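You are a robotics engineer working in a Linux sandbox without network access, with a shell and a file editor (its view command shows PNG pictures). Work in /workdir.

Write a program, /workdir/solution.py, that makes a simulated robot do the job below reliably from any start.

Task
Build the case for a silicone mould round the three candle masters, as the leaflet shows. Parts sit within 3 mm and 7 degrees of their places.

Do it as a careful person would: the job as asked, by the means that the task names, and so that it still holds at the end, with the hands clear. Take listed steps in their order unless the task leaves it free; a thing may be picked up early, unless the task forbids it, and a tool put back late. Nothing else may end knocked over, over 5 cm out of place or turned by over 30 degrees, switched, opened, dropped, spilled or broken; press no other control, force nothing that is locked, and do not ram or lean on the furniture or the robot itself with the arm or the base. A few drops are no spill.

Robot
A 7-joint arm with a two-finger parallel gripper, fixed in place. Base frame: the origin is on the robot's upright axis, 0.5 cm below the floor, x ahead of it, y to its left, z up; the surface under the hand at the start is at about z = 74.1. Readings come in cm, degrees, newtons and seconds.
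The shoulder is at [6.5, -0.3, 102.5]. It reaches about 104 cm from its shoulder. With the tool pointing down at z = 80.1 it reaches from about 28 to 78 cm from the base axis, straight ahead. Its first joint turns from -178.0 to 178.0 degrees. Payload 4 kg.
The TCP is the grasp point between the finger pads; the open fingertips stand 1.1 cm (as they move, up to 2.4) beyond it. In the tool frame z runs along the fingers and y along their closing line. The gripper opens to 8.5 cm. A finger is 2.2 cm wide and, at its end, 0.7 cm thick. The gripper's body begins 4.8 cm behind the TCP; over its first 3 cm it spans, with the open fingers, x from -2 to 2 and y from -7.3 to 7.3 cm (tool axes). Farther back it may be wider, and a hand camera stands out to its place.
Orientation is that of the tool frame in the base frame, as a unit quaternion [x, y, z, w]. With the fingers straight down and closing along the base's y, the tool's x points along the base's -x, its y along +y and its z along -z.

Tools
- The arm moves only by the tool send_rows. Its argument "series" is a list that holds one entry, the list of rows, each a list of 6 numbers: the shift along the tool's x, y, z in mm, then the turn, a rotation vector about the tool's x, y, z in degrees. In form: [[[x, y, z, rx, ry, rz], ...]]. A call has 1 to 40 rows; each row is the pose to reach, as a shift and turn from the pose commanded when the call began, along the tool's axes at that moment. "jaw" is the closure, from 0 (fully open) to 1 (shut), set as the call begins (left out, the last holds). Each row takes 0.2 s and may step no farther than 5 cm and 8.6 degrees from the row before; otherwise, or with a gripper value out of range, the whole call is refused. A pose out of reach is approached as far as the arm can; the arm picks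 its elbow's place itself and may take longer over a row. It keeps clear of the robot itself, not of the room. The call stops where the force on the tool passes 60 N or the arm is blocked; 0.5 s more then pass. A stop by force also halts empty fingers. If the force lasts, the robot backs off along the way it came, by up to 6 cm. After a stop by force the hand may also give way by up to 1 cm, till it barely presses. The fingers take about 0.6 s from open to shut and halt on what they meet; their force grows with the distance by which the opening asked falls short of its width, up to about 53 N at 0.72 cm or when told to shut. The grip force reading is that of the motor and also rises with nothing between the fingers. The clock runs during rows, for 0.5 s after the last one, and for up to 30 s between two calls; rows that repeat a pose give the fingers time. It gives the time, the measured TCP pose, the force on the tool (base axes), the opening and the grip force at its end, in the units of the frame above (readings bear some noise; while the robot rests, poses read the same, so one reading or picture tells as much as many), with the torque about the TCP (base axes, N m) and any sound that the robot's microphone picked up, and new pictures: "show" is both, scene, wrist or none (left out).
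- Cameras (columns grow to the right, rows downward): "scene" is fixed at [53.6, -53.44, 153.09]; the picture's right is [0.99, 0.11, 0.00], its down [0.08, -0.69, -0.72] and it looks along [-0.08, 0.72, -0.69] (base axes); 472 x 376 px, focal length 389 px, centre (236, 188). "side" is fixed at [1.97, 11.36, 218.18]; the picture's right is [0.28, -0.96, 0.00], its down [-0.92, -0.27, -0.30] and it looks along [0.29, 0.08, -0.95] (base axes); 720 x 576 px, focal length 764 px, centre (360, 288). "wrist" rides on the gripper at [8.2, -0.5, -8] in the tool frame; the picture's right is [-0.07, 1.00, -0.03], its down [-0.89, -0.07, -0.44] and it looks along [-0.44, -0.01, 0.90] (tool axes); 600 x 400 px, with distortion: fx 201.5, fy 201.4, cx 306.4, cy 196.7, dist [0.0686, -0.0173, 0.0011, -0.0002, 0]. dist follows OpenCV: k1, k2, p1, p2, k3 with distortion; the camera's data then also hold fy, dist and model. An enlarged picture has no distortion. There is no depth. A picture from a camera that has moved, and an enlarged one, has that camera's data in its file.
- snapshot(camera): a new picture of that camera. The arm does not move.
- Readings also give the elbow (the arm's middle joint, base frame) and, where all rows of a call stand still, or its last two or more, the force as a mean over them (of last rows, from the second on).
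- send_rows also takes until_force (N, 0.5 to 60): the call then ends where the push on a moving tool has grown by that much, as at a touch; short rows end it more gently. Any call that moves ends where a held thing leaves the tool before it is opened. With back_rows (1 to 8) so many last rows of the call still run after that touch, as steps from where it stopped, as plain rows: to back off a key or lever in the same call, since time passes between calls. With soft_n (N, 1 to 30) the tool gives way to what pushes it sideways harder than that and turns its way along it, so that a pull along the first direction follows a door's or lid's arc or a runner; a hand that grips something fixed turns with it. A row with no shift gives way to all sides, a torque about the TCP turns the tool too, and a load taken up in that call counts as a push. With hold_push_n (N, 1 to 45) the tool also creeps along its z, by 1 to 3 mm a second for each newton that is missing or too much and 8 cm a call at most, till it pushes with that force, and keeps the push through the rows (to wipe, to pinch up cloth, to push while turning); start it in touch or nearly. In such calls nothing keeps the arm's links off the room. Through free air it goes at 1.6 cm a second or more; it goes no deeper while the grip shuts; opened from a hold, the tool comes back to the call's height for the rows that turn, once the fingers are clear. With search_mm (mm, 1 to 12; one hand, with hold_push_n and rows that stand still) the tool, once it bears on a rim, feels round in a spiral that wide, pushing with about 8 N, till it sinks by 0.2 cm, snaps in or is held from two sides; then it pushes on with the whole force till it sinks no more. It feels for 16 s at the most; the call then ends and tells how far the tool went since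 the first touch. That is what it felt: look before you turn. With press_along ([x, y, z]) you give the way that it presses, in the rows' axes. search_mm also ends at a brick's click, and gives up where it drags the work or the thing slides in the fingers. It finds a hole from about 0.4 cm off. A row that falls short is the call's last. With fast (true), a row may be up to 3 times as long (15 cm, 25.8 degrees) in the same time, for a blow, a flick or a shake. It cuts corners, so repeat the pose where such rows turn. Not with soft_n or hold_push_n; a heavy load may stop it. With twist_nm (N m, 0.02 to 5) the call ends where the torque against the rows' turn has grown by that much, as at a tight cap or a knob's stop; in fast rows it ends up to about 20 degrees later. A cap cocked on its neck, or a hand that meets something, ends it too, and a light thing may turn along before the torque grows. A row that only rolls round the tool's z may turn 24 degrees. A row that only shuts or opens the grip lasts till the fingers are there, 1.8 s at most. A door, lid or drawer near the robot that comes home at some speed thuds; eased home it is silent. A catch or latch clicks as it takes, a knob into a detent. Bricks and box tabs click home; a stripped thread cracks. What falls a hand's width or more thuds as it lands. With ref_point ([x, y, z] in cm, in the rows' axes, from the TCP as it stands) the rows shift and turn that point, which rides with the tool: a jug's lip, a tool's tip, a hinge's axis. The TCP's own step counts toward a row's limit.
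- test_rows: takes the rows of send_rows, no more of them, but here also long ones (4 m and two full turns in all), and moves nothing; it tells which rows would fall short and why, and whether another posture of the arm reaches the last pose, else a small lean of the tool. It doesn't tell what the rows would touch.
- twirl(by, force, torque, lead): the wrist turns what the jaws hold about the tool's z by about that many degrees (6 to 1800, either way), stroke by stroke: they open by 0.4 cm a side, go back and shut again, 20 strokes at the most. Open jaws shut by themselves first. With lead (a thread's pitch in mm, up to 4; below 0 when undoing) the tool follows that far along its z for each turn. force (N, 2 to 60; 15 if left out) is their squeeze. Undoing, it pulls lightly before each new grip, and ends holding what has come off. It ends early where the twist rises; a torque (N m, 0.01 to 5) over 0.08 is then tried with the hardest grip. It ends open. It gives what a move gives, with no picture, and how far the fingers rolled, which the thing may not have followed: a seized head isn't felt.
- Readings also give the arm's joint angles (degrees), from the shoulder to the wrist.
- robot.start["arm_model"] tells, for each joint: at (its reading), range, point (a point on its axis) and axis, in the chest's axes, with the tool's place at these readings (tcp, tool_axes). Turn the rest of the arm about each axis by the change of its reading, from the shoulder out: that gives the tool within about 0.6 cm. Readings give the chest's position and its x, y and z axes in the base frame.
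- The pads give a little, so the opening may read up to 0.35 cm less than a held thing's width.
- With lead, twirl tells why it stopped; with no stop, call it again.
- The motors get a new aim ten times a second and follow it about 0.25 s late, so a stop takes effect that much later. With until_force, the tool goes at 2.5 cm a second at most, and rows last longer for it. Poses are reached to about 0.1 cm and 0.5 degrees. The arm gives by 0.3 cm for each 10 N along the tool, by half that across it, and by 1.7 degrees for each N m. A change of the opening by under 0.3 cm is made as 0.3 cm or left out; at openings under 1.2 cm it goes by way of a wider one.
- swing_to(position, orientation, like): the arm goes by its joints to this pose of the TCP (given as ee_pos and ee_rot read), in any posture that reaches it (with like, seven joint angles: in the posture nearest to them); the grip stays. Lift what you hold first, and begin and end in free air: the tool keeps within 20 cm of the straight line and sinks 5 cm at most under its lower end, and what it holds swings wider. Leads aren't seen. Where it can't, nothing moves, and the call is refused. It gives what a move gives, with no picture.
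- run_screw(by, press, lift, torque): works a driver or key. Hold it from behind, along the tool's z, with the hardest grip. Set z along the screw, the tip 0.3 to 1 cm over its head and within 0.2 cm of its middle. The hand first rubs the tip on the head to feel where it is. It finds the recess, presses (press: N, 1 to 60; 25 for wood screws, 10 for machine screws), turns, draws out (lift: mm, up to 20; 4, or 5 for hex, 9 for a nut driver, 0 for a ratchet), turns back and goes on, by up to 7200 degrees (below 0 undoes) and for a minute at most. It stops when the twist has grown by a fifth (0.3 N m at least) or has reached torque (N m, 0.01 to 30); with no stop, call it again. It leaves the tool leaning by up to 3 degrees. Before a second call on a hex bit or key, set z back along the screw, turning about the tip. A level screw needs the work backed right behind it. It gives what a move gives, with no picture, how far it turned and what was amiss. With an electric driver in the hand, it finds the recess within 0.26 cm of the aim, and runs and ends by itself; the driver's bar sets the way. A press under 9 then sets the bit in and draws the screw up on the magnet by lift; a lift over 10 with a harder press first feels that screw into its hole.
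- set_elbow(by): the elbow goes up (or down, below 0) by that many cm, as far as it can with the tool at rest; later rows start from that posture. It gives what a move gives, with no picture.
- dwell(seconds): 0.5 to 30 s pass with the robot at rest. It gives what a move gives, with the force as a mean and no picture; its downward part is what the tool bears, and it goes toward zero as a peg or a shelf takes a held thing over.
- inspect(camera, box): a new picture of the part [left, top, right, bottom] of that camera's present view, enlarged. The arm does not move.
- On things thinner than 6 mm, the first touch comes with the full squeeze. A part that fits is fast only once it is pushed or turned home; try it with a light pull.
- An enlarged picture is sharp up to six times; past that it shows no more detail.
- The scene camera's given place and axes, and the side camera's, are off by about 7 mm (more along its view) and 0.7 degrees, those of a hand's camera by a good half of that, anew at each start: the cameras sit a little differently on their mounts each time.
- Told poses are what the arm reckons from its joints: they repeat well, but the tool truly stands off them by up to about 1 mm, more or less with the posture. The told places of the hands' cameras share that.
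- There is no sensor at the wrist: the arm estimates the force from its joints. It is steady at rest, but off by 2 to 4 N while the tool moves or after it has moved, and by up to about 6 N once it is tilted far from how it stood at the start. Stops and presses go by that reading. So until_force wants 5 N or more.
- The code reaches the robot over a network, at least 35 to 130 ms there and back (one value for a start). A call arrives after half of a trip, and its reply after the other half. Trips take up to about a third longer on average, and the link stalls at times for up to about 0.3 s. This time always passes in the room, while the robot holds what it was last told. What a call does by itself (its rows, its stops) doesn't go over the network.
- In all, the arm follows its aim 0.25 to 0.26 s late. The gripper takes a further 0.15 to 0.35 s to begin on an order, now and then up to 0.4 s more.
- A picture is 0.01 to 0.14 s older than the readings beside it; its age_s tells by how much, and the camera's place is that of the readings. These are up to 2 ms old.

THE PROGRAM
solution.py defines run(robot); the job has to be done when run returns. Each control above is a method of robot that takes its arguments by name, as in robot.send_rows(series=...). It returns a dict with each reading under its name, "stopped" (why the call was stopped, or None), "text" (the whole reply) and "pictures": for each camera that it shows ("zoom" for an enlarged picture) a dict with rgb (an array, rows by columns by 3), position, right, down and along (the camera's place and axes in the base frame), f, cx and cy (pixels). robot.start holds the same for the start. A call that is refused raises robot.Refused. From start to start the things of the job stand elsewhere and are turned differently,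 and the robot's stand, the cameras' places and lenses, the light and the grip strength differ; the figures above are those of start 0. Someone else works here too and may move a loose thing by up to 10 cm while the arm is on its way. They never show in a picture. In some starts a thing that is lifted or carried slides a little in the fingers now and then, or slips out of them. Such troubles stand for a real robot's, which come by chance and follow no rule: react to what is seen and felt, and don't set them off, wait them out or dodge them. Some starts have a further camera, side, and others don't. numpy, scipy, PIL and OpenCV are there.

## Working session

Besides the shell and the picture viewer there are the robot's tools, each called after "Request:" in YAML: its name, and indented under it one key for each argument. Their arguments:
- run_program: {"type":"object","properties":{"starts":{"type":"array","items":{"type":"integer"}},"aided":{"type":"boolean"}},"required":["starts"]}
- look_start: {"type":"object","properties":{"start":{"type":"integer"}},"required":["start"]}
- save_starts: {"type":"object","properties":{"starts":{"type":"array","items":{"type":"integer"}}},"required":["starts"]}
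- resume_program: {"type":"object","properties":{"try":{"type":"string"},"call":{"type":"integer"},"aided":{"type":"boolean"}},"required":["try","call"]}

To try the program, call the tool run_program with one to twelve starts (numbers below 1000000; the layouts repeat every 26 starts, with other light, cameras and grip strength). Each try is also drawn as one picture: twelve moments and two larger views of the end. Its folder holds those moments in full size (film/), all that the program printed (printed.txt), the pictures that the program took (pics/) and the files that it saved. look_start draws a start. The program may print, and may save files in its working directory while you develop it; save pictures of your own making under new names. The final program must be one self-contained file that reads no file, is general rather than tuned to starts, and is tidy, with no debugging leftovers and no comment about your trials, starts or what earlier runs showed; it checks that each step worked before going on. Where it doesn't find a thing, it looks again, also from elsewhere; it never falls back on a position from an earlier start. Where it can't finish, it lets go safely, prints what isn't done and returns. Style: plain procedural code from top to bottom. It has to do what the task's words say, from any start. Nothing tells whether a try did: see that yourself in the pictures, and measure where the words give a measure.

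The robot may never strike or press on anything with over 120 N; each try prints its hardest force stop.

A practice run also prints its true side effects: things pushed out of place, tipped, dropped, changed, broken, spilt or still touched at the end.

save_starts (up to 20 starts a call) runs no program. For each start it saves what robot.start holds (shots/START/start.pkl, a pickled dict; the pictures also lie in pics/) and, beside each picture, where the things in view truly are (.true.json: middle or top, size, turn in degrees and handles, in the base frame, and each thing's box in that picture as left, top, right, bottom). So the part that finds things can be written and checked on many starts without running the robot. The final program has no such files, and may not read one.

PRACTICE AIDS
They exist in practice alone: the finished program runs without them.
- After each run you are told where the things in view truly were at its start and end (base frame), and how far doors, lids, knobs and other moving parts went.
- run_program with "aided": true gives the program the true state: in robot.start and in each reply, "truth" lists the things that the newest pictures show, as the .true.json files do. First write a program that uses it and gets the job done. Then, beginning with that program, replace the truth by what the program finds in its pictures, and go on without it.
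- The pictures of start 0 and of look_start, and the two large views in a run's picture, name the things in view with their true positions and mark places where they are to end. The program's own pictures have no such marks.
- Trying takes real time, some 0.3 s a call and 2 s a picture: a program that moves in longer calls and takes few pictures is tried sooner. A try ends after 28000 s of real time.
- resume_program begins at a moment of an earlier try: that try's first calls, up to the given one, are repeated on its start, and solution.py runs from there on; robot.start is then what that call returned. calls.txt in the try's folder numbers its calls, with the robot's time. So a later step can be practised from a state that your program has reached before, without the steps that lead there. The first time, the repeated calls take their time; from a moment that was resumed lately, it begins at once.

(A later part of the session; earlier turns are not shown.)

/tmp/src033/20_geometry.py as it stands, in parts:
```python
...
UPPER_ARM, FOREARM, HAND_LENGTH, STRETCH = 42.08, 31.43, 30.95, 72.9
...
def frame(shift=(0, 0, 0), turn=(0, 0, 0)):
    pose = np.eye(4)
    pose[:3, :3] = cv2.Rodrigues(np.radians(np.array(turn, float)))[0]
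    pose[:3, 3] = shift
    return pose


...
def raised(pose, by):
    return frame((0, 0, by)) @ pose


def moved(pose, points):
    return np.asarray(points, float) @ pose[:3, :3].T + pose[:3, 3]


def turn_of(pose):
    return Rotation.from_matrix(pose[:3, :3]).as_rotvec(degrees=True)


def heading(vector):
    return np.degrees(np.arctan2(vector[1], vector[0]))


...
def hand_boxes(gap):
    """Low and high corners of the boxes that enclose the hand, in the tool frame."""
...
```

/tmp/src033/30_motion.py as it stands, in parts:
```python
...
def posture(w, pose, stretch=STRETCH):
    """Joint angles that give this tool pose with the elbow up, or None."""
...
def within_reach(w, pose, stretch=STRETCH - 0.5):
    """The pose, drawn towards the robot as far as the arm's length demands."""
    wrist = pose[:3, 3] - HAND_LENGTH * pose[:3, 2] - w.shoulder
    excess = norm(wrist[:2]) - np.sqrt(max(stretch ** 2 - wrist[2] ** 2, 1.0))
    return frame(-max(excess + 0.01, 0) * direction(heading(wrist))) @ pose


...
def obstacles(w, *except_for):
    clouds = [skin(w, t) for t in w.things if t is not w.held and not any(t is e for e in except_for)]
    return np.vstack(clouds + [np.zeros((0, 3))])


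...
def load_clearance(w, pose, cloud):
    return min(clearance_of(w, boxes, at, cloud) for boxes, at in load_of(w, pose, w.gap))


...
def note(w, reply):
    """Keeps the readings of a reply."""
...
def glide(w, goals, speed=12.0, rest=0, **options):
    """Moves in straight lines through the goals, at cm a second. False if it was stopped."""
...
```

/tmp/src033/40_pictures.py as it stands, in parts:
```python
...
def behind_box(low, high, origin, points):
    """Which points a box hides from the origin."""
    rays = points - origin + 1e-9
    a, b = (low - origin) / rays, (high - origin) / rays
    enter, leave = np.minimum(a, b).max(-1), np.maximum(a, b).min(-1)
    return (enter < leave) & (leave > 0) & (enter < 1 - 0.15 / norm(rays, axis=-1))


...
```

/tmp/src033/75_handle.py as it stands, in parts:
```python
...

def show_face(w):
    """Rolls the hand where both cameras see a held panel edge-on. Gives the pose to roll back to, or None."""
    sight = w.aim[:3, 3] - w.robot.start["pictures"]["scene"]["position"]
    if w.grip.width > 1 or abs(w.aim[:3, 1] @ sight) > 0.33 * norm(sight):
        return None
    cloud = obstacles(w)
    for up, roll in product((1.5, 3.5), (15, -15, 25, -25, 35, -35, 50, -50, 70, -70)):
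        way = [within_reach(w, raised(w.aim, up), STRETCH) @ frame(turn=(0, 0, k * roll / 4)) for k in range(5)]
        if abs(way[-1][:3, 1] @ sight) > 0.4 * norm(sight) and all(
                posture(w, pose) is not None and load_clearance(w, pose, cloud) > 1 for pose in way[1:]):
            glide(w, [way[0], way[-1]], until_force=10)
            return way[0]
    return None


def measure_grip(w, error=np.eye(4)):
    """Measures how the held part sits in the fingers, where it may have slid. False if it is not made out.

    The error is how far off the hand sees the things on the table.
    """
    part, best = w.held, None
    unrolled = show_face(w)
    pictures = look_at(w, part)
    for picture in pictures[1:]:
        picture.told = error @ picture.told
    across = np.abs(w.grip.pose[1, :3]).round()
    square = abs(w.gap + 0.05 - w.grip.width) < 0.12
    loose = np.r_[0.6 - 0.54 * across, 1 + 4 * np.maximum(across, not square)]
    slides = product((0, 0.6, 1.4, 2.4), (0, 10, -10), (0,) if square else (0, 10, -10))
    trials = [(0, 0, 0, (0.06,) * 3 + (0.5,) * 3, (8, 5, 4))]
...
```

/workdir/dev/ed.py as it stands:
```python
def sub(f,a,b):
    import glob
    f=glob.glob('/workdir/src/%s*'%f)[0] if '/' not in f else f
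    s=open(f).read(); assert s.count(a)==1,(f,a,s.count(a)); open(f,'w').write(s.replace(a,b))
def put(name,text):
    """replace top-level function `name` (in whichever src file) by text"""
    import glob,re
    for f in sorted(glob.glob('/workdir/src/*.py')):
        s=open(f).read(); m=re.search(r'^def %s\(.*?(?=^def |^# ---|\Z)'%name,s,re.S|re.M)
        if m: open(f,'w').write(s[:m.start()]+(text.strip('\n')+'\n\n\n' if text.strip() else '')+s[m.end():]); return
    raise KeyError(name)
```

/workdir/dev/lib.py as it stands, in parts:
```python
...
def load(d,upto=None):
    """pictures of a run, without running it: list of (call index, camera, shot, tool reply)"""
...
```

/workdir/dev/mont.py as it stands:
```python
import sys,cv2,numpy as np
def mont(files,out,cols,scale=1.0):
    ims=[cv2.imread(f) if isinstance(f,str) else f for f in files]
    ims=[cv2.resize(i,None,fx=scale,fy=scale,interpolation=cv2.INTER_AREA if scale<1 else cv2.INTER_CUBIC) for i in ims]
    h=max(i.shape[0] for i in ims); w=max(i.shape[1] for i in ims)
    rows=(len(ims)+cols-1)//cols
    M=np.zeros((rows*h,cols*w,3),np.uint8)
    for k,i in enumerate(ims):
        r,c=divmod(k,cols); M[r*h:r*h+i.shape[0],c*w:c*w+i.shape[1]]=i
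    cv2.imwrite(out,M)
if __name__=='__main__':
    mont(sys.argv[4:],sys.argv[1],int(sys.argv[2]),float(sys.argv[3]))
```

```bash
cd /workdir && cat > dev/t35.py <<'E'
import re,glob,sys,numpy as np,collections
rows=[]
for f in sorted(sum([glob.glob('runs/%s_start*/log.txt'%r) for r in sys.argv[1:]],[])):
    kind=None;first=True
    for l in open(f):
        if ' == ' in l: kind=l.split()[2]; first=True
        if ' hold ' in l:
            a=re.findall(r'\[([^\]]*)\]',l); v=[np.array(x.split(),float) for x in a]
            rows.append((f[5:17],int(v[0][0]),kind,first,v[1],v[2],v[3],v[4])); first=False
print(len(rows))
for k in ('bubble','fluted','stepped','post','long','short','tie'):
    R=[r for r in rows if r[2]==k]; B=[r for r in R if r[7][-1]<30]
    print(k,len(R),'blind',len(B),'first',sum(r[3] for r in B),'wrist share pct',np.percentile([r[6][0]/(r[7][0]+1e-9) for r in R],[2,10,50]).round(2),'scene',np.percentile([r[6][1]/(r[7][1]+1e-9) for r in R if r[7][1]>=30],[2,10,50]).round(2))
    for r in B: print('   ',r[0],r[1],r[3],r[4],r[5],r[6],r[7])
E
python3 dev/t35.py 028 029 030 032 034 | cut -c1-130
```

```text
1841
bubble 125 blind 15 first 4 wrist share pct [0.79 0.84 0.92] scene [0.9  0.96 1.  ]
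    028_start237 69 False [-0.02  0.01 -0.03] [ 0.03  0.01 -0.03] [97. 15.] [110.  15.]
    028_start239 69 False [ 0.01 -0.    0.03] [ 0.05 -0.04  0.1 ] [83. 19.] [111.  19.]
    028_start241 67 True [ 0.03  0.03 -0.01] [-0.15  0.19  0.1 ] [87.  0.] [90.  0.]
    028_start242 64 True [ 0. -0.  0.] [0.08 0.02 0.08] [112.   4.] [118.   4.]
    028_start242 69 False [0.02 0.   0.02] [0.01 0.1  0.02] [115.  25.] [119.  25.]
    029_start243 83 False [0.01 0.   0.02] [ 0.   -0.01 -0.07] [116.  21.] [126.  21.]
    029_start246 71 False [ 0.01  0.   -0.01] [0.06 0.02 0.06] [116.  13.] [119.  18.]
    029_start252 65 True [-0.07  0.03  0.06] [-0.12 -0.11  0.05] [109.   5.] [112.   6.]
    030_start256 83 False [-0.02 -0.   -0.02] [ 0.03 -0.02  0.  ] [85. 18.] [101.  18.]
    030_start263 69 False [ 0.  0. -0.] [-0.    0.06  0.01] [108.  18.] [112.  18.]
    032_start275 94 False [-0.01  0.   -0.03] [ 0.03 -0.    0.07] [119.  28.] [125.  29.]
    032_start278 69 False [ 0.01 -0.    0.01] [-0.03 -0.01 -0.02] [100.   0.] [109.   0.]
    034_start280 69 False [ 0.01 -0.    0.01] [-0.   -0.09 -0.02] [110.  28.] [128.  28.]
    034_start284 78 True [0.   0.   0.02] [-0.03 -0.03 -0.  ] [105.  12.] [114.  12.]
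    034_start288 69 False [ 0.01 -0.    0.01] [-0.03 -0.04 -0.  ] [114.  22.] [126.  23.]
fluted 128 blind 28 first 8 wrist share pct [0.62 0.68 0.75] scene [0.81 0.93 1.  ]
    028_start237 91 False [-0.04  0.02 -0.02] [ 0.05 -0.06 -0.01] [74. 14.] [102.  14.]
    028_start238 91 False [0.02 0.01 0.01] [ 0.06  0.07 -0.02] [109.  21.] [137.  21.]
    028_start239 86 True [ 0.09 -0.   -0.23] [ 0.18 -5.27  0.01] [91. 11.] [124.  11.]
    028_start239 93 False [ 0.   -0.    0.01] [0.03 0.02 0.01] [93.  0.] [124.   0.]
    028_start241 89 True [ 0.07  0.03 -0.01] [-0.11  0.13  0.01] [90. 28.] [125.  28.]
    028_start242 91 False [-0.01 -0.    0.  ] [0.   0.   0.05] [101.   7.] [125.   7.]
    029_start246 88 True [0.03 0.03 0.01] [-0.17 -0.06  0.01] [109.  24.] [129.  24.]
    029_start246 93 False [0.01 0.   0.02] [ 0.07 -0.02  0.02] [103.   6.] [129.   7.]
    029_start250 86 True [ 0.08 -0.04  0.09] [-0.21 -0.66 -0.08] [108.   0.] [135.   0.]
    029_start252 87 True [-0.01  0.04  0.01] [-0.07 -0.06  0.13] [84. 16.] [116.  16.]
    029_start252 92 False [-0.  0.  0.] [ 0.04 -0.02  0.05] [83. 21.] [117.  21.]
    029_start253 91 False [-0.1   0.01 -0.04] [ 0.28  2.61 -0.07] [102.  27.] [135.  27.]
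    029_start253 95 False [0.01 0.   0.01] [ 0.06 -0.05  0.03] [99. 14.] [135.  14.]
    030_start256 100 True [ 0.06 -0.01 -0.04] [0.05 0.03 0.04] [72. 11.] [87. 11.]
    030_start256 105 False [-0.   -0.01  0.02] [-0.1  -0.11 -0.06] [40. 19.] [62. 19.]
    030_start258 105 False [ 0.02 -0.01  0.01] [-0.04  0.05 -0.  ] [97. 29.] [131.  29.]
    030_start260 91 False [-0.02 -0.01 -0.01] [ 0.08  1.42 -0.04] [95. 26.] [104.  26.]
    030_start263 91 False [-0.06 -0.    0.04] [-0.07  1.09  0.04] [79. 18.] [99. 18.]
    030_start265 86 True [ 0.04 -0.01  0.05] [ 0.08 -0.44  0.13] [57. 29.] [86. 29.]
    030_start265 92 False [-0. -0.  0.] [-0.   -0.05  0.05] [57. 16.] [87. 16.]
    032_start275 116 False [ 0.02 -0.01  0.05] [-0.    0.53 -0.25] [115.  20.] [135.  20.]
    032_start278 86 True [0.12 0.01 0.12] [-0.44 -0.18  0.05] [92.  0.] [122.   0.]
    032_start278 91 False [ 0.   -0.   -0.01] [-0.03 -0.07  0.03] [95.  0.] [122.   0.]
    034_start284 107 False [ 0.01 -0.    0.01] [-0.    0.01 -0.06] [86. 24.] [123.  24.]
    034_start286 112 False [-0.01 -0.   -0.02] [ 0.12 -0.02  0.08] [64. 19.] [89. 19.]
    034_start286 118 False [-0.01 -0.   -0.05] [ 0.04 -0.29  0.11] [70. 19.] [91. 19.]
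    034_start286 124 False [-0.    0.    0.01] [-0.01 -0.01  0.  ] [70. 19.] [91. 19.]
    034_start288 93 False [ 0.   -0.    0.01] [ 0.02  0.04 -0.02] [96.  6.] [127.   6.]
stepped 130 blind 29 first 6 wrist share pct [0.72 0.76 0.86] scene [0.91 0.96 1.  ]
    028_start237 114 False [-0.16  0.01  0.02] [0.04 3.96 0.73] [77. 15.] [90. 15.]
    028_start237 118 False [ 0.15  0.01 -0.06] [-0.02 -3.87 -0.12] [101.  14.] [116.  14.]
    028_start237 122 False [-0.01  0.   -0.  ] [-0.01 -0.02 -0.04] [76. 15.] [90. 15.]
    028_start238 114 False [-0.01  0.   -0.  ] [ 0.14 -0.01  0.11] [77. 21.] [96. 21.]
    028_start239 110 True [ 0.05 -0.02  0.17] [ 0.21  1.1  -0.02] [70.  7.] [90. 20.]
    028_start239 115 False [ 0.04  0.   -0.03] [ 0.   -2.35  0.2 ] [78.  0.] [92.  0.]
    028_start239 119 False [-0.  0. -0.] [ 0.01 -0.04  0.06] [76.  0.] [93.  0.]
    028_start241 111 True [0.05 0.02 0.07] [-0.33  1.66 -0.19] [104.   1.] [107.   6.]
    028_start241 116 False [-0.01 -0.   -0.02] [0.05 0.05 0.01] [62. 17.] [67. 18.]
    028_start242 113 False [ 0.03  0.01 -0.03] [ 0.17 -2.16 -0.07] [96.  8.] [108.   8.]
    028_start242 117 False [-0.01  0.01 -0.  ] [0.06 0.11 0.02] [91.  9.] [108.   9.]
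    029_start246 110 True [-0.01  0.03  0.12] [-0.52  0.04 -0.11] [99.  6.] [110.   6.]
    029_start246 115 False [ 0.01  0.   -0.25] [ 0.02 -0.36  0.3 ] [99.  8.] [110.   8.]
    029_start246 119 False [ 0.01 -0.01  0.  ] [ 0.06 -0.01  0.  ] [94.  9.] [106.   9.]
    029_start252 114 False [-0.01 -0.    0.01] [ 0.   -0.01  0.04] [107.  21.] [118.  21.]
    029_start253 112 True [0.07 0.03 0.11] [0.04 0.94 0.14] [117.   3.] [138.  21.]
    030_start258 128 False [ 0.   -0.02  0.02] [ 0.1  -0.    0.11] [75. 28.] [86. 28.]
    030_start260 113 False [ 0.   -0.    0.01] [0.07 0.02 0.1 ] [67. 27.] [80. 27.]
    030_start261 113 False [0.02 0.02 0.01] [ 0.07  0.04 -0.02] [75. 25.] [91. 25.]
    030_start263 113 False [-0.02  0.    0.05] [-0.16  1.84 -0.33] [71. 18.] [76. 18.]
    032_start268 108 True [ 0.07 -0.01 -0.03] [-0.05  0.07 -0.14] [108.  24.] [120.  24.]
    032_start270 108 True [-0.03 -0.05  0.01] [ 0.06 -0.06  0.05] [86. 13.] [98. 13.]
    032_start275 138 False [0.01 0.   0.02] [ 0.06 -0.06 -0.01] [90. 21.] [96. 21.]
    032_start278 113 False [0.   0.   0.01] [ 0.05  0.01 -0.03] [89.  0.] [103.   0.]
    034_start280 118 False [ 0.03  0.01 -0.95] [0.19 0.2  0.02] [65. 22.] [73. 22.]
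    034_start280 122 False [-0.01 -0.01 -0.02] [ 0.11 -0.22 -0.11] [67. 23.] [75. 23.]
    034_start284 131 False [0.01 0.01 0.01] [-0.   -0.01 -0.05] [73. 25.] [87. 25.]
    034_start286 148 False [0.01 0.   0.01] [-0.02 -0.06 -0.01] [97. 20.] [117.  20.]
    034_start288 118 False [0.02 0.01 0.02] [ 0.01 -0.06 -0.06] [82. 11.] [99. 11.]
post 534 blind 48 first 34 wrist share pct [0.65 0.78 0.9 ] scene [0.61 0.82 0.97]
    028_start222 204 False [ 0.01 -0.    0.01] [ 0.12 -0.08  0.  ] [90. 29.] [102.  29.]
    028_start235 157 False [ 0.04 -0.01 -0.14] [-0.05  0.15 -0.08] [78. 22.] [85. 22.]
    028_start237 139 True [-0.18  0.04 -0.21] [-0.12  2.11  0.21] [76.  0.] [85.  0.]
    028_start237 162 True [-0.13  0.03 -0.08] [-0.22 -2.14  0.23] [73.  0.] [79.  0.]
    028_start237 184 True [-0.01  0.01  0.07] [-0.2  -0.17  0.03] [71. 25.] [79. 25.]
    028_start237 207 True [-0.05  0.02  0.04] [-0.08 -0.17  0.03] [68.  0.] [79.  0.]
    028_start239 136 True [ 0.02 -0.02 -0.03] [ 0.03 -2.62 -0.21] [62. 20.] [71. 20.]
    028_start239 141 False [ 0. -0.  0.] [0.   0.01 0.02] [64.  0.] [71.  0.]
    028_start239 159 True [-0.02 -0.03  0.01] [ 0.01 -1.87 -0.1 ] [65.  0.] [71.  0.]
    028_start239 181 True [-0.07 -0.03  0.05] [-0.17 -0.2  -0.04] [59. 29.] [69. 29.]
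    028_start239 186 False [-0.01 -0.   -0.01] [-0.14 -2.03  0.02] [59.  0.] [68.  0.]
    028_start239 190 False [-0. -0. -0.] [ 0.   -0.01  0.01] [61.  0.] [68.  0.]
    028_start239 207 True [-0.03 -0.02 -0.05] [ 0.05 -1.83 -0.08] [65.  0.] [69.  0.]
    029_start252 182 True [-0.09  0.01  0.05] [-0.26 -0.16  0.04] [55. 18.] [81. 20.]
    029_start252 239 True [ 0.9  -0.02 -1.35] [ 0.07 -0.54  0.01] [77.  0.] [92.  0.]
    029_start252 276 True [-0.04  0.04  0.03] [-0.06 -0.11  0.08] [74.  8.] [82.  8.]
    029_start253 135 True [-0.    0.03 -0.01] [-0.16 -0.06  0.02] [71.  0.] [83.  0.]
    029_start253 179 True [-0.02  0.01  0.02] [-0.1  -0.14  0.01] [63.  0.] [77.  0.]
    029_start253 201 True [-0.    0.02  0.  ] [-0.   -0.12  0.05] [68.  2.] [79.  4.]
    029_start254 185 False [-0.12  0.01  0.02] [0.15 1.37 0.06] [59. 28.] [65. 28.]
    030_start256 166 True [ 0.01 -0.03  0.02] [-0.09 -0.25 -0.02] [87. 17.] [102.  17.]
    030_start256 210 True [-0.02 -0.02  0.03] [-0.05 -0.25 -0.03] [93. 21.] [104.  21.]
    030_start263 130 True [-0.   -0.01 -0.01] [-0.1   0.11 -0.03] [78.  0.] [86.  0.]
    030_start263 135 False [-0.  0. -0.] [ 0.09  0.09 -0.  ] [82. 25.] [87. 28.]
    030_start263 152 True [-0.05 -0.    0.04] [ 0.02 -0.22 -0.02] [76.  0.] [82.  0.]
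    030_start263 174 True [-0.03  0.01  0.  ] [0.1  0.05 0.01] [77.  4.] [84.  4.]
    030_start263 196 True [-0.03 -0.01  0.03] [ 0.01 -0.14 -0.  ] [76.  0.] [83.  0.]
    032_start270 152 True [-1.53 -0.32  0.1 ] [-4.2  20.39 -7.24] [119.   0.] [186.   0.]
    032_start274 222 True [-0.02  0.   -0.01] [-0.11 -1.15  0.24] [98. 27.] [103.  27.]
    032_start275 221 True [0.   0.02 0.01] [ 0.02 -0.09  0.04] [73.  0.] [81.  0.]
    032_start276 176 False [0.02 0.01 0.02] [0.   0.   0.04] [71. 29.] [76. 29.]
    032_start278 135 False [-0.02  0.01 -0.01] [0.08 0.02 0.03] [77. 19.] [85. 20.]
    032_start278 179 False [0.   0.02 0.06] [-0.08 -0.54  0.01] [79. 22.] [87. 22.]
    032_start278 196 True [-0.04  0.03  0.01] [-0.12 -0.06 -0.03] [75.  0.] [83.  0.]
    034_start280 141 True [-0.02 -0.05  0.02] [ 0.1  -0.1  -0.05] [61.  0.] [71.  0.]
    034_start280 165 True [-0.02 -0.06  0.02] [ 0.03 -0.15 -0.06] [63.  2.] [71.  6.]
    034_start280 189 True [ 0.17 -0.02  0.68] [ 0.02  5.16 -0.21] [91.  4.] [122.   8.]
    034_start280 194 False [-0.17 -0.03 -0.4 ] [-0.31  3.17 -0.1 ] [96.  0.] [133.   0.]
    034_start280 198 False [-0.24 -0.01 -0.64] [-0.04  3.08  0.15] [122.   0.] [147.   4.]
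    034_start280 202 False [-0. -0. -0.] [-0.02  0.03  0.04] [120.   0.] [148.   0.]
    034_start280 260 False [-0.01 -0.   -0.  ] [-0.03  0.06  0.06] [107.   0.] [128.   0.]
    034_start280 304 True [-0.04 -0.06  0.02] [ 0.03 -0.05 -0.08] [60.  0.] [69.  0.]
    034_start284 198 True [ 0.02  0.01 -0.01] [-0.13 -0.02  0.  ] [63. 14.] [71. 14.]
    034_start284 222 True [ 0.04 -0.   -0.13] [-0.15 -1.92  0.06] [63.  7.] [69.  7.]
    034_start286 167 True [-0.01 -0.    0.04] [-0.08 -0.22  0.03] [80. 26.] [86. 26.]
    034_start286 221 True [-0.04  0.01  0.02] [ 0.01 -0.12 -0.03] [82. 10.] [89. 10.]
    034_start286 245 True [-0.01  0.02  0.01] [ 0.06 -0.15  0.02] [75.  0.] [86.  0.]
    034_start288 209 True [-0.03 -0.01  0.02] [ 0.04 -0.14 -0.01] [92. 11.] [100.  11.]
long 261 blind 1 first 1 wrist share pct [0.7  0.81 0.92] scene [0.75 0.87 0.99]
    034_start290 309 True [0.02 0.01 0.02] [-0.07 -0.06 -0.14] [96.  0.] [96.  0.]
short 329 blind 4 first 4 wrist share pct [0.78 0.86 0.95] scene [0.78 0.86 0.99]
    028_start239 305 True [-0.   -0.02  0.  ] [0.14 0.01 0.1 ] [139.   0.] [144.   0.]
    034_start281 334 True [ 0.05 -0.05 -0.  ] [ 0.13 -0.03  0.11] [171.  12.] [174.  22.]
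    034_start281 372 True [ 0.07 -0.03  0.  ] [0.17 0.02 0.08] [168.   1.] [170.   1.]
    034_start281 434 True [-0.15 -0.22  0.04] [-0.45  0.16 -0.34] [166.   0.] [196.   0.]
tie 334 blind 17 first 12 wrist share pct [0.64 0.71 0.85] scene [0.69 0.86 0.99]
    028_start237 320 True [-0.03  0.03 -0.01] [-0.06 -0.13  0.29] [90. 18.] [104.  26.]
    028_start237 348 False [ 0.01 -0.04 -0.32] [-7.01 -0.42 -0.24] [96.  0.] [104.   0.]
    028_start237 352 False [-0.01 -0.    0.02] [-0.05 -0.04  0.01] [100.   0.] [104.   0.]
    028_start238 317 True [-0.13 -0.04 -0.07] [0.35 0.22 0.23] [118.  28.] [126.  28.]
    028_start239 327 True [ 0.04 -0.04 -0.03] [0.31 0.47 0.23] [117.   0.] [120.   0.]
    029_start243 333 True [ 0.03  0.01 -0.02] [ 0.02 -0.11  0.04] [114.  27.] [120.  27.]
    029_start243 364 False [ 0.   -0.   -0.01] [ 0.02  0.   -0.09] [77. 27.] [80. 27.]
    029_start249 366 True [-0.15  0.    0.05] [0.03 0.92 0.26] [57. 23.] [64. 25.]
    029_start249 372 False [ 0.01 -0.01  0.  ] [ 0.02 -0.01  0.09] [57.  0.] [65.  0.]
    029_start252 391 True [-0.15  0.02 -0.13] [-0.1   1.67  0.18] [105.   0.] [105.   0.]
    029_start253 337 True [-0.02  0.01 -0.02] [-0.02  0.11  0.08] [119.   0.] [120.   0.]
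    030_start262 370 True [-0.06 -0.06  0.02] [ 0.11 -0.05  0.18] [116.   0.] [121.   0.]
    030_start263 308 True [-0.03 -0.   -0.  ] [-0.    0.14 -0.09] [102.  22.] [104.  22.]
    030_start263 336 False [-0.    0.07 -0.01] [-1.18  0.33 -1.35] [95.  0.] [103.   0.]
    030_start266 334 True [ 0.03 -0.03 -0.01] [-0.01 -0.13  0.  ] [119.  15.] [128.  15.]
    032_start275 335 True [-0.02 -0.   -0.02] [ 0.02 -0.1   0.19] [104.   0.] [119.   0.]
    034_start288 361 True [-0.03 -0.02  0.  ] [0.08 0.14 0.16] [106.  22.] [114.  22.]
```

```bash
cd /workdir && cat dev/lib.py | head -60; cat > dev/t36.py <<'E'
from t14 import *
import re
rows=[]
for d in sorted(sum([glob.glob('runs/%s_start*'%r) for r in sys.argv[1:]],[])):
    d=d[5:]; H=pickle.load(open('runs/%s/holds.pkl'%d,'rb')); w,pic,out,log=load(d)
    L={int(re.findall(r'\[([^\]]*)\]',l)[0]):[np.array(x.split(),float) for x in re.findall(r'\[([^\]]*)\]',l)] for l in open('runs/%s/log.txt'%d) if ' hold ' in l}
    for i,st,err in H:
        if i+2 not in L: continue
        w.things,w.held,w.grip=st; r=[e[2] for e in log[:i] if isinstance(e[2],dict) and 'ee_pos' in e[2]][-1]; note(w,r)
        camera = moved(inv(w.tool), w.robot.start["pictures"]["scene"]["position"])
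        points = moved(w.grip.pose @ w.scale, w.shapes[w.held.kind].skin)
        hidden = np.any([behind_box(low, high, camera, points) for low, high in hand_boxes(w.gap)], 0)
        v=L[i+2]; rows.append((w.held.kind,1-hidden.mean(),v[4][1],norm(v[2]),norm(v[1])))
for k in ('bubble','fluted','stepped','post','long','short','tie'):
    R=np.array([r[1:] for r in rows if r[0]==k]); print(k)
    for a,b in zip((0,.1,.2,.3,.4,.5,.7),(.1,.2,.3,.4,.5,.7,1.1)):
        m=(R[:,0]>=a)&(R[:,0]<b)
        if m.any(): print('  %.1f n%d inview'%(a,m.sum()),np.percentile(R[m,1],[0,50,100]),'turned>1.3: %.2f'%(R[m,2]>1.3).mean())
E
cd dev 2>/dev/null; cd /workdir; python3 dev/t36.py 028 029 030 032 034
```

```text
import sys,glob,pickle,time; sys.path.insert(0,'/workdir/dev')
from mont import mont
for _f in sorted(glob.glob('/workdir/src/*.py')): exec(compile(open(_f).read(),_f,'exec'))
np.set_printoptions(precision=2,suppress=True,linewidth=170)
SH=make_shapes()
def sets(only=None):
    for k,(w,P,T) in sorted(pickle.load(open('/workdir/dev/sets.pkl','rb')).items()):
        if only and k not in only: continue
        w.shapes=SH
        for p in P: p.rgb=cv2.GaussianBlur(p.raw.astype(np.float32),(0,0),0.8); p.free=p.free.astype(np.float32)
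        yield k,w,P,T
        for p in P: p.rgb=None; p.maps={}; p.free=None
KIND={'mould':'plate','corner':'post','panel':'block'}
def kind_of(t): n=t['name'].split()[0]; return KIND.get(n,n)
def true_thing(t):
    k=kind_of(t); return SimpleNamespace(kind=k,pose=upright([*t['centre'][:2],t['foot_top_z'][0]],t['yaw']+(90 if k=='tie' else 0)),placed=False)
def draw(w,p,things,im=None,col=(0,255,0)):
    im=np.clip(p.rgb[:,:,::-1],0,255).astype('uint8').copy() if im is None else im
    for t in things:
        for q in outline(w.shapes[t.kind],p,inv(eye(w,p))@solid_pose(w,t))[1]:
            if 0<=q[0]<im.shape[1]-1 and 0<=q[1]<im.shape[0]-1: im[int(round(q[1])),int(round(q[0]))]=col
    return im
def load(d,upto=None):
    """pictures of a run, without running it: list of (call index, camera, shot, tool reply)"""
    d=d if '/' in d else '/workdir/runs/'+d
    start,log=pickle.load(open(d+'/log.pkl','rb')); files=sorted(glob.glob(d+'/pics/*_zoom.png'),key=lambda f:int(f.split('/')[-1].split('_')[0]))
    w=SimpleNamespace(**pickle.load(open(d+'/w.pkl','rb'))); w.shapes=SH; w.held=None
    out=[];last=start;j=0
    for i,(n,k,r) in enumerate(log):
        if isinstance(r,str): continue
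        if n=='inspect': out.append((i,k['camera'],r['pictures']['zoom'],files[j] if j<len(files) else None,last)); j+=1
        elif 'ee_pos' in r: last=r
    def pic(j):
        i,c,shot,f,last=out[j]; note(w,last); raw=cv2.imread(f)[:,:,::-1]
        p=make_picture(w,c,{**shot,'rgb':raw}); p.raw=raw; p.tool=w.tool; p.gap=w.gap; p.call=i; return p
    return w,pic,out,log
def LOG(*a): print('   ',*a)
def calls(d,idx,wfile=None):
    """world + pictures taken at these call numbers"""
    w,pic,out,log=load(d)
    if wfile: vars(w).update(pickle.load(open('/workdir/runs/%s/%s'%(d,wfile),'rb'))); w.held=None
    return w,[pic(j) for i in idx for j in range(len(out)) if out[j][0]==i]
bubble
  0.0 n9 inview [ 0. 12. 28.] turned>1.3: 0.00
  0.1 n18 inview [15. 34. 72.] turned>1.3: 0.06
  0.2 n39 inview [37. 55. 90.] turned>1.3: 0.03
  0.3 n17 inview [43. 65. 94.] turned>1.3: 0.00
  0.4 n16 inview [37. 47. 81.] turned>1.3: 0.00
  0.5 n20 inview [51. 60. 99.] turned>1.3: 0.00
  0.7 n6 inview [ 58.   72.5 125. ] turned>1.3: 0.00
fluted
  0.0 n9 inview [ 0.  6. 16.] turned>1.3: 0.11
  0.1 n15 inview [ 7. 24. 45.] turned>1.3: 0.07
  0.2 n16 inview [19.  35.5 70. ] turned>1.3: 0.00
  0.3 n32 inview [24.  43.5 89. ] turned>1.3: 0.16
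  0.4 n17 inview [26. 54. 91.] turned>1.3: 0.18
  0.5 n34 inview [ 29.  53. 114.] turned>1.3: 0.18
  0.7 n5 inview [ 67.  76. 101.] turned>1.3: 0.20
stepped
  0.0 n5 inview [0. 0. 6.] turned>1.3: 0.40
  0.1 n11 inview [11. 18. 39.] turned>1.3: 0.27
  0.2 n20 inview [ 8. 32. 46.] turned>1.3: 0.05
  0.3 n23 inview [ 9. 45. 60.] turned>1.3: 0.04
  0.4 n22 inview [25. 47. 65.] turned>1.3: 0.09
  0.5 n31 inview [27. 56. 91.] turned>1.3: 0.03
  0.7 n18 inview [ 41.   75.5 103. ] turned>1.3: 0.11
post
  0.0 n47 inview [ 0.  4. 39.] turned>1.3: 0.23
  0.1 n37 inview [27. 41. 56.] turned>1.3: 0.03
  0.2 n53 inview [41. 59. 73.] turned>1.3: 0.09
  0.3 n120 inview [28. 69. 95.] turned>1.3: 0.02
  0.4 n124 inview [ 29.  72. 122.] turned>1.3: 0.03
  0.5 n122 inview [ 22.   74.5 122. ] turned>1.3: 0.07
  0.7 n31 inview [ 29.  95. 150.] turned>1.3: 0.06
long
  0.0 n4 inview [ 0.  37.5 43. ] turned>1.3: 0.00
  0.1 n4 inview [53. 66. 71.] turned>1.3: 0.00
  0.2 n3 inview [ 77.  86. 110.] turned>1.3: 0.00
  0.3 n1 inview [129. 129. 129.] turned>1.3: 0.00
  0.4 n6 inview [ 97. 127. 148.] turned>1.3: 0.17
  0.5 n40 inview [126. 175. 221.] turned>1.3: 0.00
  0.7 n113 inview [184. 224. 259.] turned>1.3: 0.03
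short
  0.0 n4 inview [ 0.   0.5 22. ] turned>1.3: 0.00
  0.1 n20 inview [39. 48. 52.] turned>1.3: 0.00
  0.2 n13 inview [36. 54. 57.] turned>1.3: 0.00
  0.3 n46 inview [ 47.  50. 113.] turned>1.3: 0.00
  0.4 n7 inview [ 97. 105. 146.] turned>1.3: 0.00
  0.5 n40 inview [110. 137. 150.] turned>1.3: 0.00
  0.7 n122 inview [142.  161.5 185. ] turned>1.3: 0.01
tie
  0.0 n12 inview [ 0.  0. 22.] turned>1.3: 0.25
  0.1 n7 inview [25. 27. 31.] turned>1.3: 0.14
  0.2 n12 inview [30. 44. 55.] turned>1.3: 0.25
  0.3 n8 inview [40. 52. 59.] turned>1.3: 0.00
  0.4 n37 inview [36. 67. 95.] turned>1.3: 0.05
  0.5 n140 inview [ 64.  88. 116.] turned>1.3: 0.06
  0.7 n118 inview [ 69. 109. 131.] turned>1.3: 0.01
```

```bash
cd /workdir && cat dev/ed.py && python3 - <<'E'
import sys; sys.path.insert(0,'dev')
from ed import *
put('show_face','''def scene_view(w, pose):
    """How well the scene camera sees the held part past the hand, and a panel's face: over 1 is well enough."""
    camera = moved(inv(pose), w.robot.start["pictures"]["scene"]["position"])
    surface = moved(w.grip.pose @ w.scale, w.shapes[w.held.kind].skin)
    hidden = np.any([behind_box(low, high, camera, surface) for low, high in hand_boxes(w.gap)], 0)
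    facing = abs(camera[1]) / norm(camera) if w.grip.width < 1 else 1.0
    return min((1 - hidden.mean()) / 0.18, facing / 0.33)


def show_part(w):
    """Rolls the hand if the scene camera sees too little of the held part. Gives the pose to roll back to, or None."""
    if scene_view(w, w.aim) > 1:
        return None
    cloud = obstacles(w)
    for up, roll in product((1.5, 3.5, 6), (15, -15, 25, -25, 35, -35, 50, -50, 70, -70)):
        way = [within_reach(w, raised(w.aim, up), STRETCH) @ frame(turn=(0, 0, k * roll / 4)) for k in range(5)]
        if scene_view(w, way[-1]) > 1.2 and all(
                posture(w, pose) is not None and load_clearance(w, pose, cloud) > 1 for pose in way[1:]):
            glide(w, [way[0], way[-1]], until_force=10)
            return way[0]
    return None
''')
sub('75','unrolled = show_face(w)','unrolled = show_part(w)')
E
sed -i 's/show_face/show_part/' dev/t*.py; grep -n "show_face" -r src dev; sed -n 56,82p src/75_handle.py
cat > dev/t37.py <<'E'
from t14 import *
import lib,collections
C=collections.Counter(); G=[]
lib.glide=lambda w,g,**k:G.append(g)
for d in sorted(sum([glob.glob('runs/%s_start*'%r) for r in sys.argv[1:]],[])):
    d=d[5:]; H=pickle.load(open('runs/%s/holds.pkl'%d,'rb')); w,pic,out,log=load(d)
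    for i,st,err in H:
        w.things,w.held,w.grip=st; r=[e[2] for e in log[:i] if isinstance(e[2],dict) and 'ee_pos' in e[2]][-1]; note(w,r); w.aim=w.tool
        s=scene_view(w,w.aim)
        if s>1: C['fine']+=1; continue
        t0=time.time(); u=show_part(w)
        if u is None: print(d,i,w.held.kind,'NONE %.2f'%s, w.aim[2,:3], '%.1fs'%(time.time()-t0)); continue
        C[w.held.kind,round(u[2,3]-w.aim[2,3],1),round(abs(turn_of(inv(u)@G[-1][1])[2])),int(norm((u-w.aim)[:2,3])>1)]+=1
for k in sorted(C,key=str): print(k,C[k],end='; ')
E
python3 dev/t37.py 028 029 030 032 034
```

```text
def sub(f,a,b):
    import glob
    f=glob.glob('/workdir/src/%s*'%f)[0] if '/' not in f else f
    s=open(f).read(); assert s.count(a)==1,(f,a,s.count(a)); open(f,'w').write(s.replace(a,b))
def put(name,text):
    """replace top-level function `name` (in whichever src file) by text"""
    import glob,re
    for f in sorted(glob.glob('/workdir/src/*.py')):
        s=open(f).read(); m=re.search(r'^def %s\(.*?(?=^def |^# ---|\Z)'%name,s,re.S|re.M)
        if m: open(f,'w').write(s[:m.start()]+(text.strip('\n')+'\n\n\n' if text.strip() else '')+s[m.end():]); return
    raise KeyError(name)
    LOG('GRASP FAILED', w.reply["stopped"], w.gap, w.tool[2, 3] - down[2, 3])
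    let_go(w, pick.gap)
    return False


def scene_view(w, pose):
    """How well the scene camera sees the held part past the hand, and a panel's face: over 1 is well enough."""
    camera = moved(inv(pose), w.robot.start["pictures"]["scene"]["position"])
    surface = moved(w.grip.pose @ w.scale, w.shapes[w.held.kind].skin)
    hidden = np.any([behind_box(low, high, camera, surface) for low, high in hand_boxes(w.gap)], 0)
    facing = abs(camera[1]) / norm(camera) if w.grip.width < 1 else 1.0
    return min((1 - hidden.mean()) / 0.18, facing / 0.33)


def show_part(w):
    """Rolls the hand if the scene camera sees too little of the held part. Gives the pose to roll back to, or None."""
    if scene_view(w, w.aim) > 1:
        return None
    cloud = obstacles(w)
    for up, roll in product((1.5, 3.5, 6), (15, -15, 25, -25, 35, -35, 50, -50, 70, -70)):
        way = [within_reach(w, raised(w.aim, up), STRETCH) @ frame(turn=(0, 0, k * roll / 4)) for k in range(5)]
        if scene_view(w, way[-1]) > 1.2 and all(
                posture(w, pose) is not None and load_clearance(w, pose, cloud) > 1 for pose in way[1:]):
            glide(w, [way[0], way[-1]], until_force=10)
            return way[0]
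    return None

028_start237 67 bubble NONE 0.69 [-0.  0. -1.] 0.0s
028_start237 89 fluted NONE 0.58 [-0.01 -0.   -1.  ] 0.0s
028_start237 112 stepped NONE 0.79 [-0.01 -0.01 -1.  ] 0.0s
028_start237 116 stepped NONE 0.63 [ 0.07 -0.   -1.  ] 0.0s
028_start237 120 stepped NONE 0.79 [-0.   -0.01 -1.  ] 0.0s
028_start237 137 post NONE 0.00 [-0.  0. -1.] 0.0s
028_start237 142 post NONE 0.66 [ 0.04 -0.   -1.  ] 0.0s
028_start237 160 post NONE 0.00 [-0.  0. -1.] 0.0s
028_start237 182 post NONE 0.55 [-0. -0. -1.] 0.0s
028_start237 205 post NONE 0.00 [ 0.  0. -1.] 0.0s
028_start237 318 tie NONE 0.71 [-0. -0. -1.] 0.0s
028_start237 350 tie NONE 0.00 [-0.   -0.23 -0.97] 0.0s
028_start239 84 fluted NONE 0.49 [-0.25  0.   -0.97] 0.0s
028_start239 91 fluted NONE 0.00 [-0.35  0.   -0.94] 0.0s
028_start239 117 stepped NONE 0.00 [-0.03  0.01 -1.  ] 0.0s
028_start239 139 post NONE 0.00 [-0.04 -0.   -1.  ] 0.0s
028_start239 179 post NONE 0.48 [ 0.   -0.01 -1.  ] 0.0s
028_start239 184 post NONE 0.00 [-0.01 -0.   -1.  ] 0.0s
028_start239 188 post NONE 0.00 [-0.04 -0.   -1.  ] 0.0s
028_start239 205 post NONE 0.00 [ 0.01 -0.   -1.  ] 0.0s
028_start239 303 short NONE 0.00 [-0.    0.01 -1.  ] 0.0s
028_start239 325 tie NONE 0.00 [ 0.  0. -1.] 0.0s
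028_start241 65 bubble NONE 0.00 [ 0.64 -0.01 -0.77] 0.1s
028_start241 109 stepped NONE 0.27 [-0. -0. -1.] 0.0s
028_start242 62 bubble NONE 0.11 [-0.   -0.01 -1.  ] 0.0s
029_start246 91 fluted NONE 0.28 [ 0.17  0.   -0.99] 0.0s
029_start246 257 long NONE 0.27 [ 0.55 -0.01 -0.84] 0.1s
029_start248 267 long NONE 0.90 [ 0.64 -0.   -0.77] 0.1s
029_start249 370 tie NONE 0.00 [ 0.56  0.   -0.83] 0.0s
029_start250 84 fluted NONE 0.00 [ 0. -0. -1.] 0.0s
029_start252 85 fluted NONE 0.57 [-0.  0. -1.] 0.0s
029_start252 237 post NONE 0.00 [-0.47 -0.   -0.88] 0.0s
029_start252 274 post NONE 0.19 [ 0.  0. -1.] 0.0s
029_start252 326 long NONE 1.00 [ 0.54 -0.01 -0.84] 0.1s
029_start253 93 fluted NONE 0.68 [ 0.05  0.01 -1.  ] 0.0s
029_start253 155 post NONE 0.88 [-0. -0. -1.] 0.0s
029_start253 177 post NONE 0.00 [ 0. -0. -1.] 0.0s
030_start256 81 bubble NONE 0.83 [-0.01 -0.   -1.  ] 0.0s
030_start256 98 fluted NONE 0.18 [ 0. -0. -1.] 0.0s
030_start256 103 fluted NONE 0.88 [-0.  0. -1.] 0.0s
030_start263 67 bubble NONE 0.85 [ 0. -0. -1.] 0.0s
030_start263 89 fluted NONE 0.73 [ 0.01 -0.01 -1.  ] 0.0s
030_start263 111 stepped NONE 0.85 [-0. -0. -1.] 0.0s
030_start263 128 post NONE 0.00 [ 0. -0. -1.] 0.0s
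030_start263 133 post NONE 0.60 [ 0. -0. -1.] 0.0s
030_start263 150 post NONE 0.00 [-0.  0. -1.] 0.0s
030_start263 172 post NONE 0.05 [ 0.  0. -1.] 0.0s
030_start263 194 post NONE 0.00 [-0. -0. -1.] 0.0s
030_start263 306 tie NONE 0.51 [ 0.  0. -1.] 0.0s
030_start265 333 long NONE 0.34 [ 0.86  0.09 -0.5 ] 0.1s
032_start274 281 long NONE 0.37 [ 0.64 -0.01 -0.76] 0.1s
032_start275 333 tie NONE 0.00 [-0. -0. -1.] 0.0s
032_start278 84 fluted NONE 0.00 [ 0. -0. -1.] 0.0s
032_start278 194 post NONE 0.00 [-0.  0. -1.] 0.0s
032_start278 224 long NONE 0.14 [ 0.29 -0.01 -0.96] 0.1s
032_start278 241 long NONE 0.22 [ 0.54  0.   -0.84] 0.1s
032_start278 247 long NONE 0.21 [ 0.55 -0.   -0.84] 0.1s
034_start280 163 post NONE 0.14 [-0. -0. -1.] 0.0s
034_start280 187 post NONE 0.25 [ 0. -0. -1.] 0.0s
034_start280 258 post NONE 0.00 [ 0.82 -0.   -0.57] 0.0s
034_start281 332 short NONE 0.21 [ 0.64  0.   -0.77] 0.0s
034_start281 370 short NONE 0.06 [ 0.64  0.02 -0.77] 0.0s
034_start281 432 short NONE 0.00 [-0.5  -0.01 -0.87] 0.0s
034_start284 220 post NONE 0.12 [ 0. -0. -1.] 0.0s
034_start286 243 post NONE 0.00 [-0.  0. -1.] 0.0s
034_start290 307 long NONE 0.00 [-0.84 -0.   -0.55] 0.1s
('bubble', np.float64(1.5), 15, 0) 8; ('bubble', np.float64(1.5), 25, 0) 3; ('bubble', np.float64(1.5), 35, 0) 1; ('bubble', np.float64(1.5), 50, 0) 1; ('bubble', np.float64(3.5), 25, 0) 2; ('bubble', np.float64(6.0), 25, 0) 2; ('fluted', np.float64(1.5), 15, 0) 4; ('fluted', np.float64(3.5), 35, 0) 3; ('fluted', np.float64(6.0), 25, 0) 1; ('long', np.float64(1.5), 15, 0) 30; ('long', np.float64(1.5), 25, 0) 44; ('long', np.float64(1.5), 35, 0) 12; ('long', np.float64(1.5), 50, 0) 4; ('long', np.float64(1.5), 70, 0) 1; ('long', np.float64(3.5), 50, 0) 1; ('long', np.float64(6.0), 35, 0) 1; ('post', np.float64(1.5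), 15, 0) 18; ('post', np.float64(1.5), 25, 0) 16; ('post', np.float64(1.5), 35, 0) 7; ('post', np.float64(1.5), 50, 0) 1; ('post', np.float64(1.5), 70, 0) 2; ('post', np.float64(6.0), 15, 0) 1; ('post', np.float64(6.0), 35, 0) 1; ('short', np.float64(1.5), 15, 0) 30; ('short', np.float64(1.5), 25, 0) 33; ('short', np.float64(1.5), 35, 0) 11; ('short', np.float64(1.5), 50, 0) 2; ('short', np.float64(1.5), 70, 0) 1; ('short', np.float64(3.5), 15, 0) 1; ('short', np.float64(3.5), 35, 0) 2; ('short', np.float64(6.0), 25, 0) 1; ('short', np.float64(6.0), 35, 0) 8; ('stepped', np.float64(1.5), 15, 0) 5; ('stepped', np.float64(1.5), 35, 0) 2; ('stepped', np.float64(3.5), 35, 0) 1; ('tie', np.float64(1.5), 15, 0) 4; ('tie', np.float64(1.5), 25, 0) 3; ('tie', np.float64(1.5), 35, 0) 1; ('tie', np.float64(1.5), 50, 0) 1; ('tie', np.float64(1.5), 70, 0) 4; fine 1501; 
```

```bash
cd /workdir && cat > dev/t38.py <<'E'
from t14 import *
for a in sys.argv[1:]:
    d,i=a.split(':'); i=int(i); H=pickle.load(open('runs/%s/holds.pkl'%d,'rb')); w,pic,out,log=load(d)
    w.things,w.held,w.grip=[h for h in H if h[0]==i][0][1]; r=[e[2] for e in log[:i] if isinstance(e[2],dict) and 'ee_pos' in e[2]][-1]; note(w,r); w.aim=w.tool
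    c=moved(inv(w.aim), w.robot.start["pictures"]["scene"]["position"])
    print(a,w.held.kind,'az %.0f el %.0f j7 %.0f'%(heading(c),np.degrees(np.arcsin(-c[2]/norm(c))),r['joint angles'][6]),' '.join('%d:%.1f'%(k,scene_view(w,w.aim@frame(turn=(0,0,k)))) for k in range(-150,151,25)))
E
python3 dev/t38.py 028_start237:{67,137,318} 028_start239:{139,205} 030_start263:{128,89} 034_start280:{163,187,258} 032_start278:194 029_start250:84
```

```text
028_start237:67 bubble az 149 el 58 j7 22 -150:0.7 -125:0.2 -100:0.4 -75:0.8 -50:0.4 -25:0.1 0:0.7 25:0.7 50:0.3 75:0.4 100:1.0 125:0.2 150:0.0
028_start237:137 post az 105 el 69 j7 7 -150:0.0 -125:0.0 -100:0.0 -75:0.0 -50:0.1 -25:0.0 0:0.0 25:0.0 50:0.0 75:0.0 100:0.0 125:0.0 150:0.0
028_start237:318 tie az -151 el 70 j7 78 -150:0.0 -125:0.0 -100:0.0 -75:0.6 -50:0.8 -25:0.9 0:0.7 25:0.9 50:0.8 75:1.0 100:0.6 125:0.7 150:0.5
028_start239:139 post az 14 el 64 j7 -69 -150:0.0 -125:0.7 -100:0.1 -75:0.0 -50:0.1 -25:0.3 0:0.0 25:0.0 50:0.2 75:0.2 100:0.0 125:0.0 150:0.7
028_start239:205 post az 24 el 64 j7 -24 -150:0.0 -125:0.4 -100:0.2 -75:0.0 -50:0.0 -25:0.4 0:0.0 25:0.0 50:0.0 75:0.3 100:0.0 125:0.0 150:0.2
030_start263:128 post az 85 el 69 j7 6 -150:0.0 -125:0.2 -100:0.0 -75:0.0 -50:0.1 -25:0.0 0:0.0 25:0.0 50:0.0 75:0.0 100:0.0 125:0.0 150:0.0
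030_start263:89 fluted az 136 el 61 j7 27 -150:0.3 -125:0.3 -100:0.6 -75:0.5 -50:0.0 -25:0.3 0:0.7 25:0.3 50:0.3 75:0.6 100:0.5 125:0.0 150:0.0
034_start280:163 post az 122 el 64 j7 35 -150:0.0 -125:0.0 -100:0.5 -75:0.0 -50:0.0 -25:0.3 0:0.1 25:0.0 50:0.0 75:0.3 100:0.0 125:0.0 150:0.0
034_start280:187 post az 35 el 62 j7 -59 -150:0.0 -125:0.1 -100:0.7 -75:0.0 -50:0.0 -25:0.2 0:0.3 25:0.0 50:0.0 75:0.5 100:0.2 125:0.0 150:0.2
034_start280:258 post az 23 el 82 j7 172 -150:0.0 -125:0.0 -100:0.0 -75:0.0 -50:0.0 -25:0.0 0:0.0 25:0.0 50:0.0 75:0.0 100:0.0 125:0.0 150:0.0
032_start278:194 post az 51 el 68 j7 29 -150:0.0 -125:0.0 -100:0.2 -75:0.0 -50:0.0 -25:0.0 0:0.0 25:0.0 50:0.0 75:0.0 100:0.0 125:0.0 150:0.0
029_start250:84 fluted az 3 el 60 j7 -26 -150:0.6 -125:0.9 -100:0.4 -75:0.3 -50:0.9 -25:0.3 0:0.0 25:0.0 50:1.0 75:0.4 100:0.3 125:0.8 150:0.7
```

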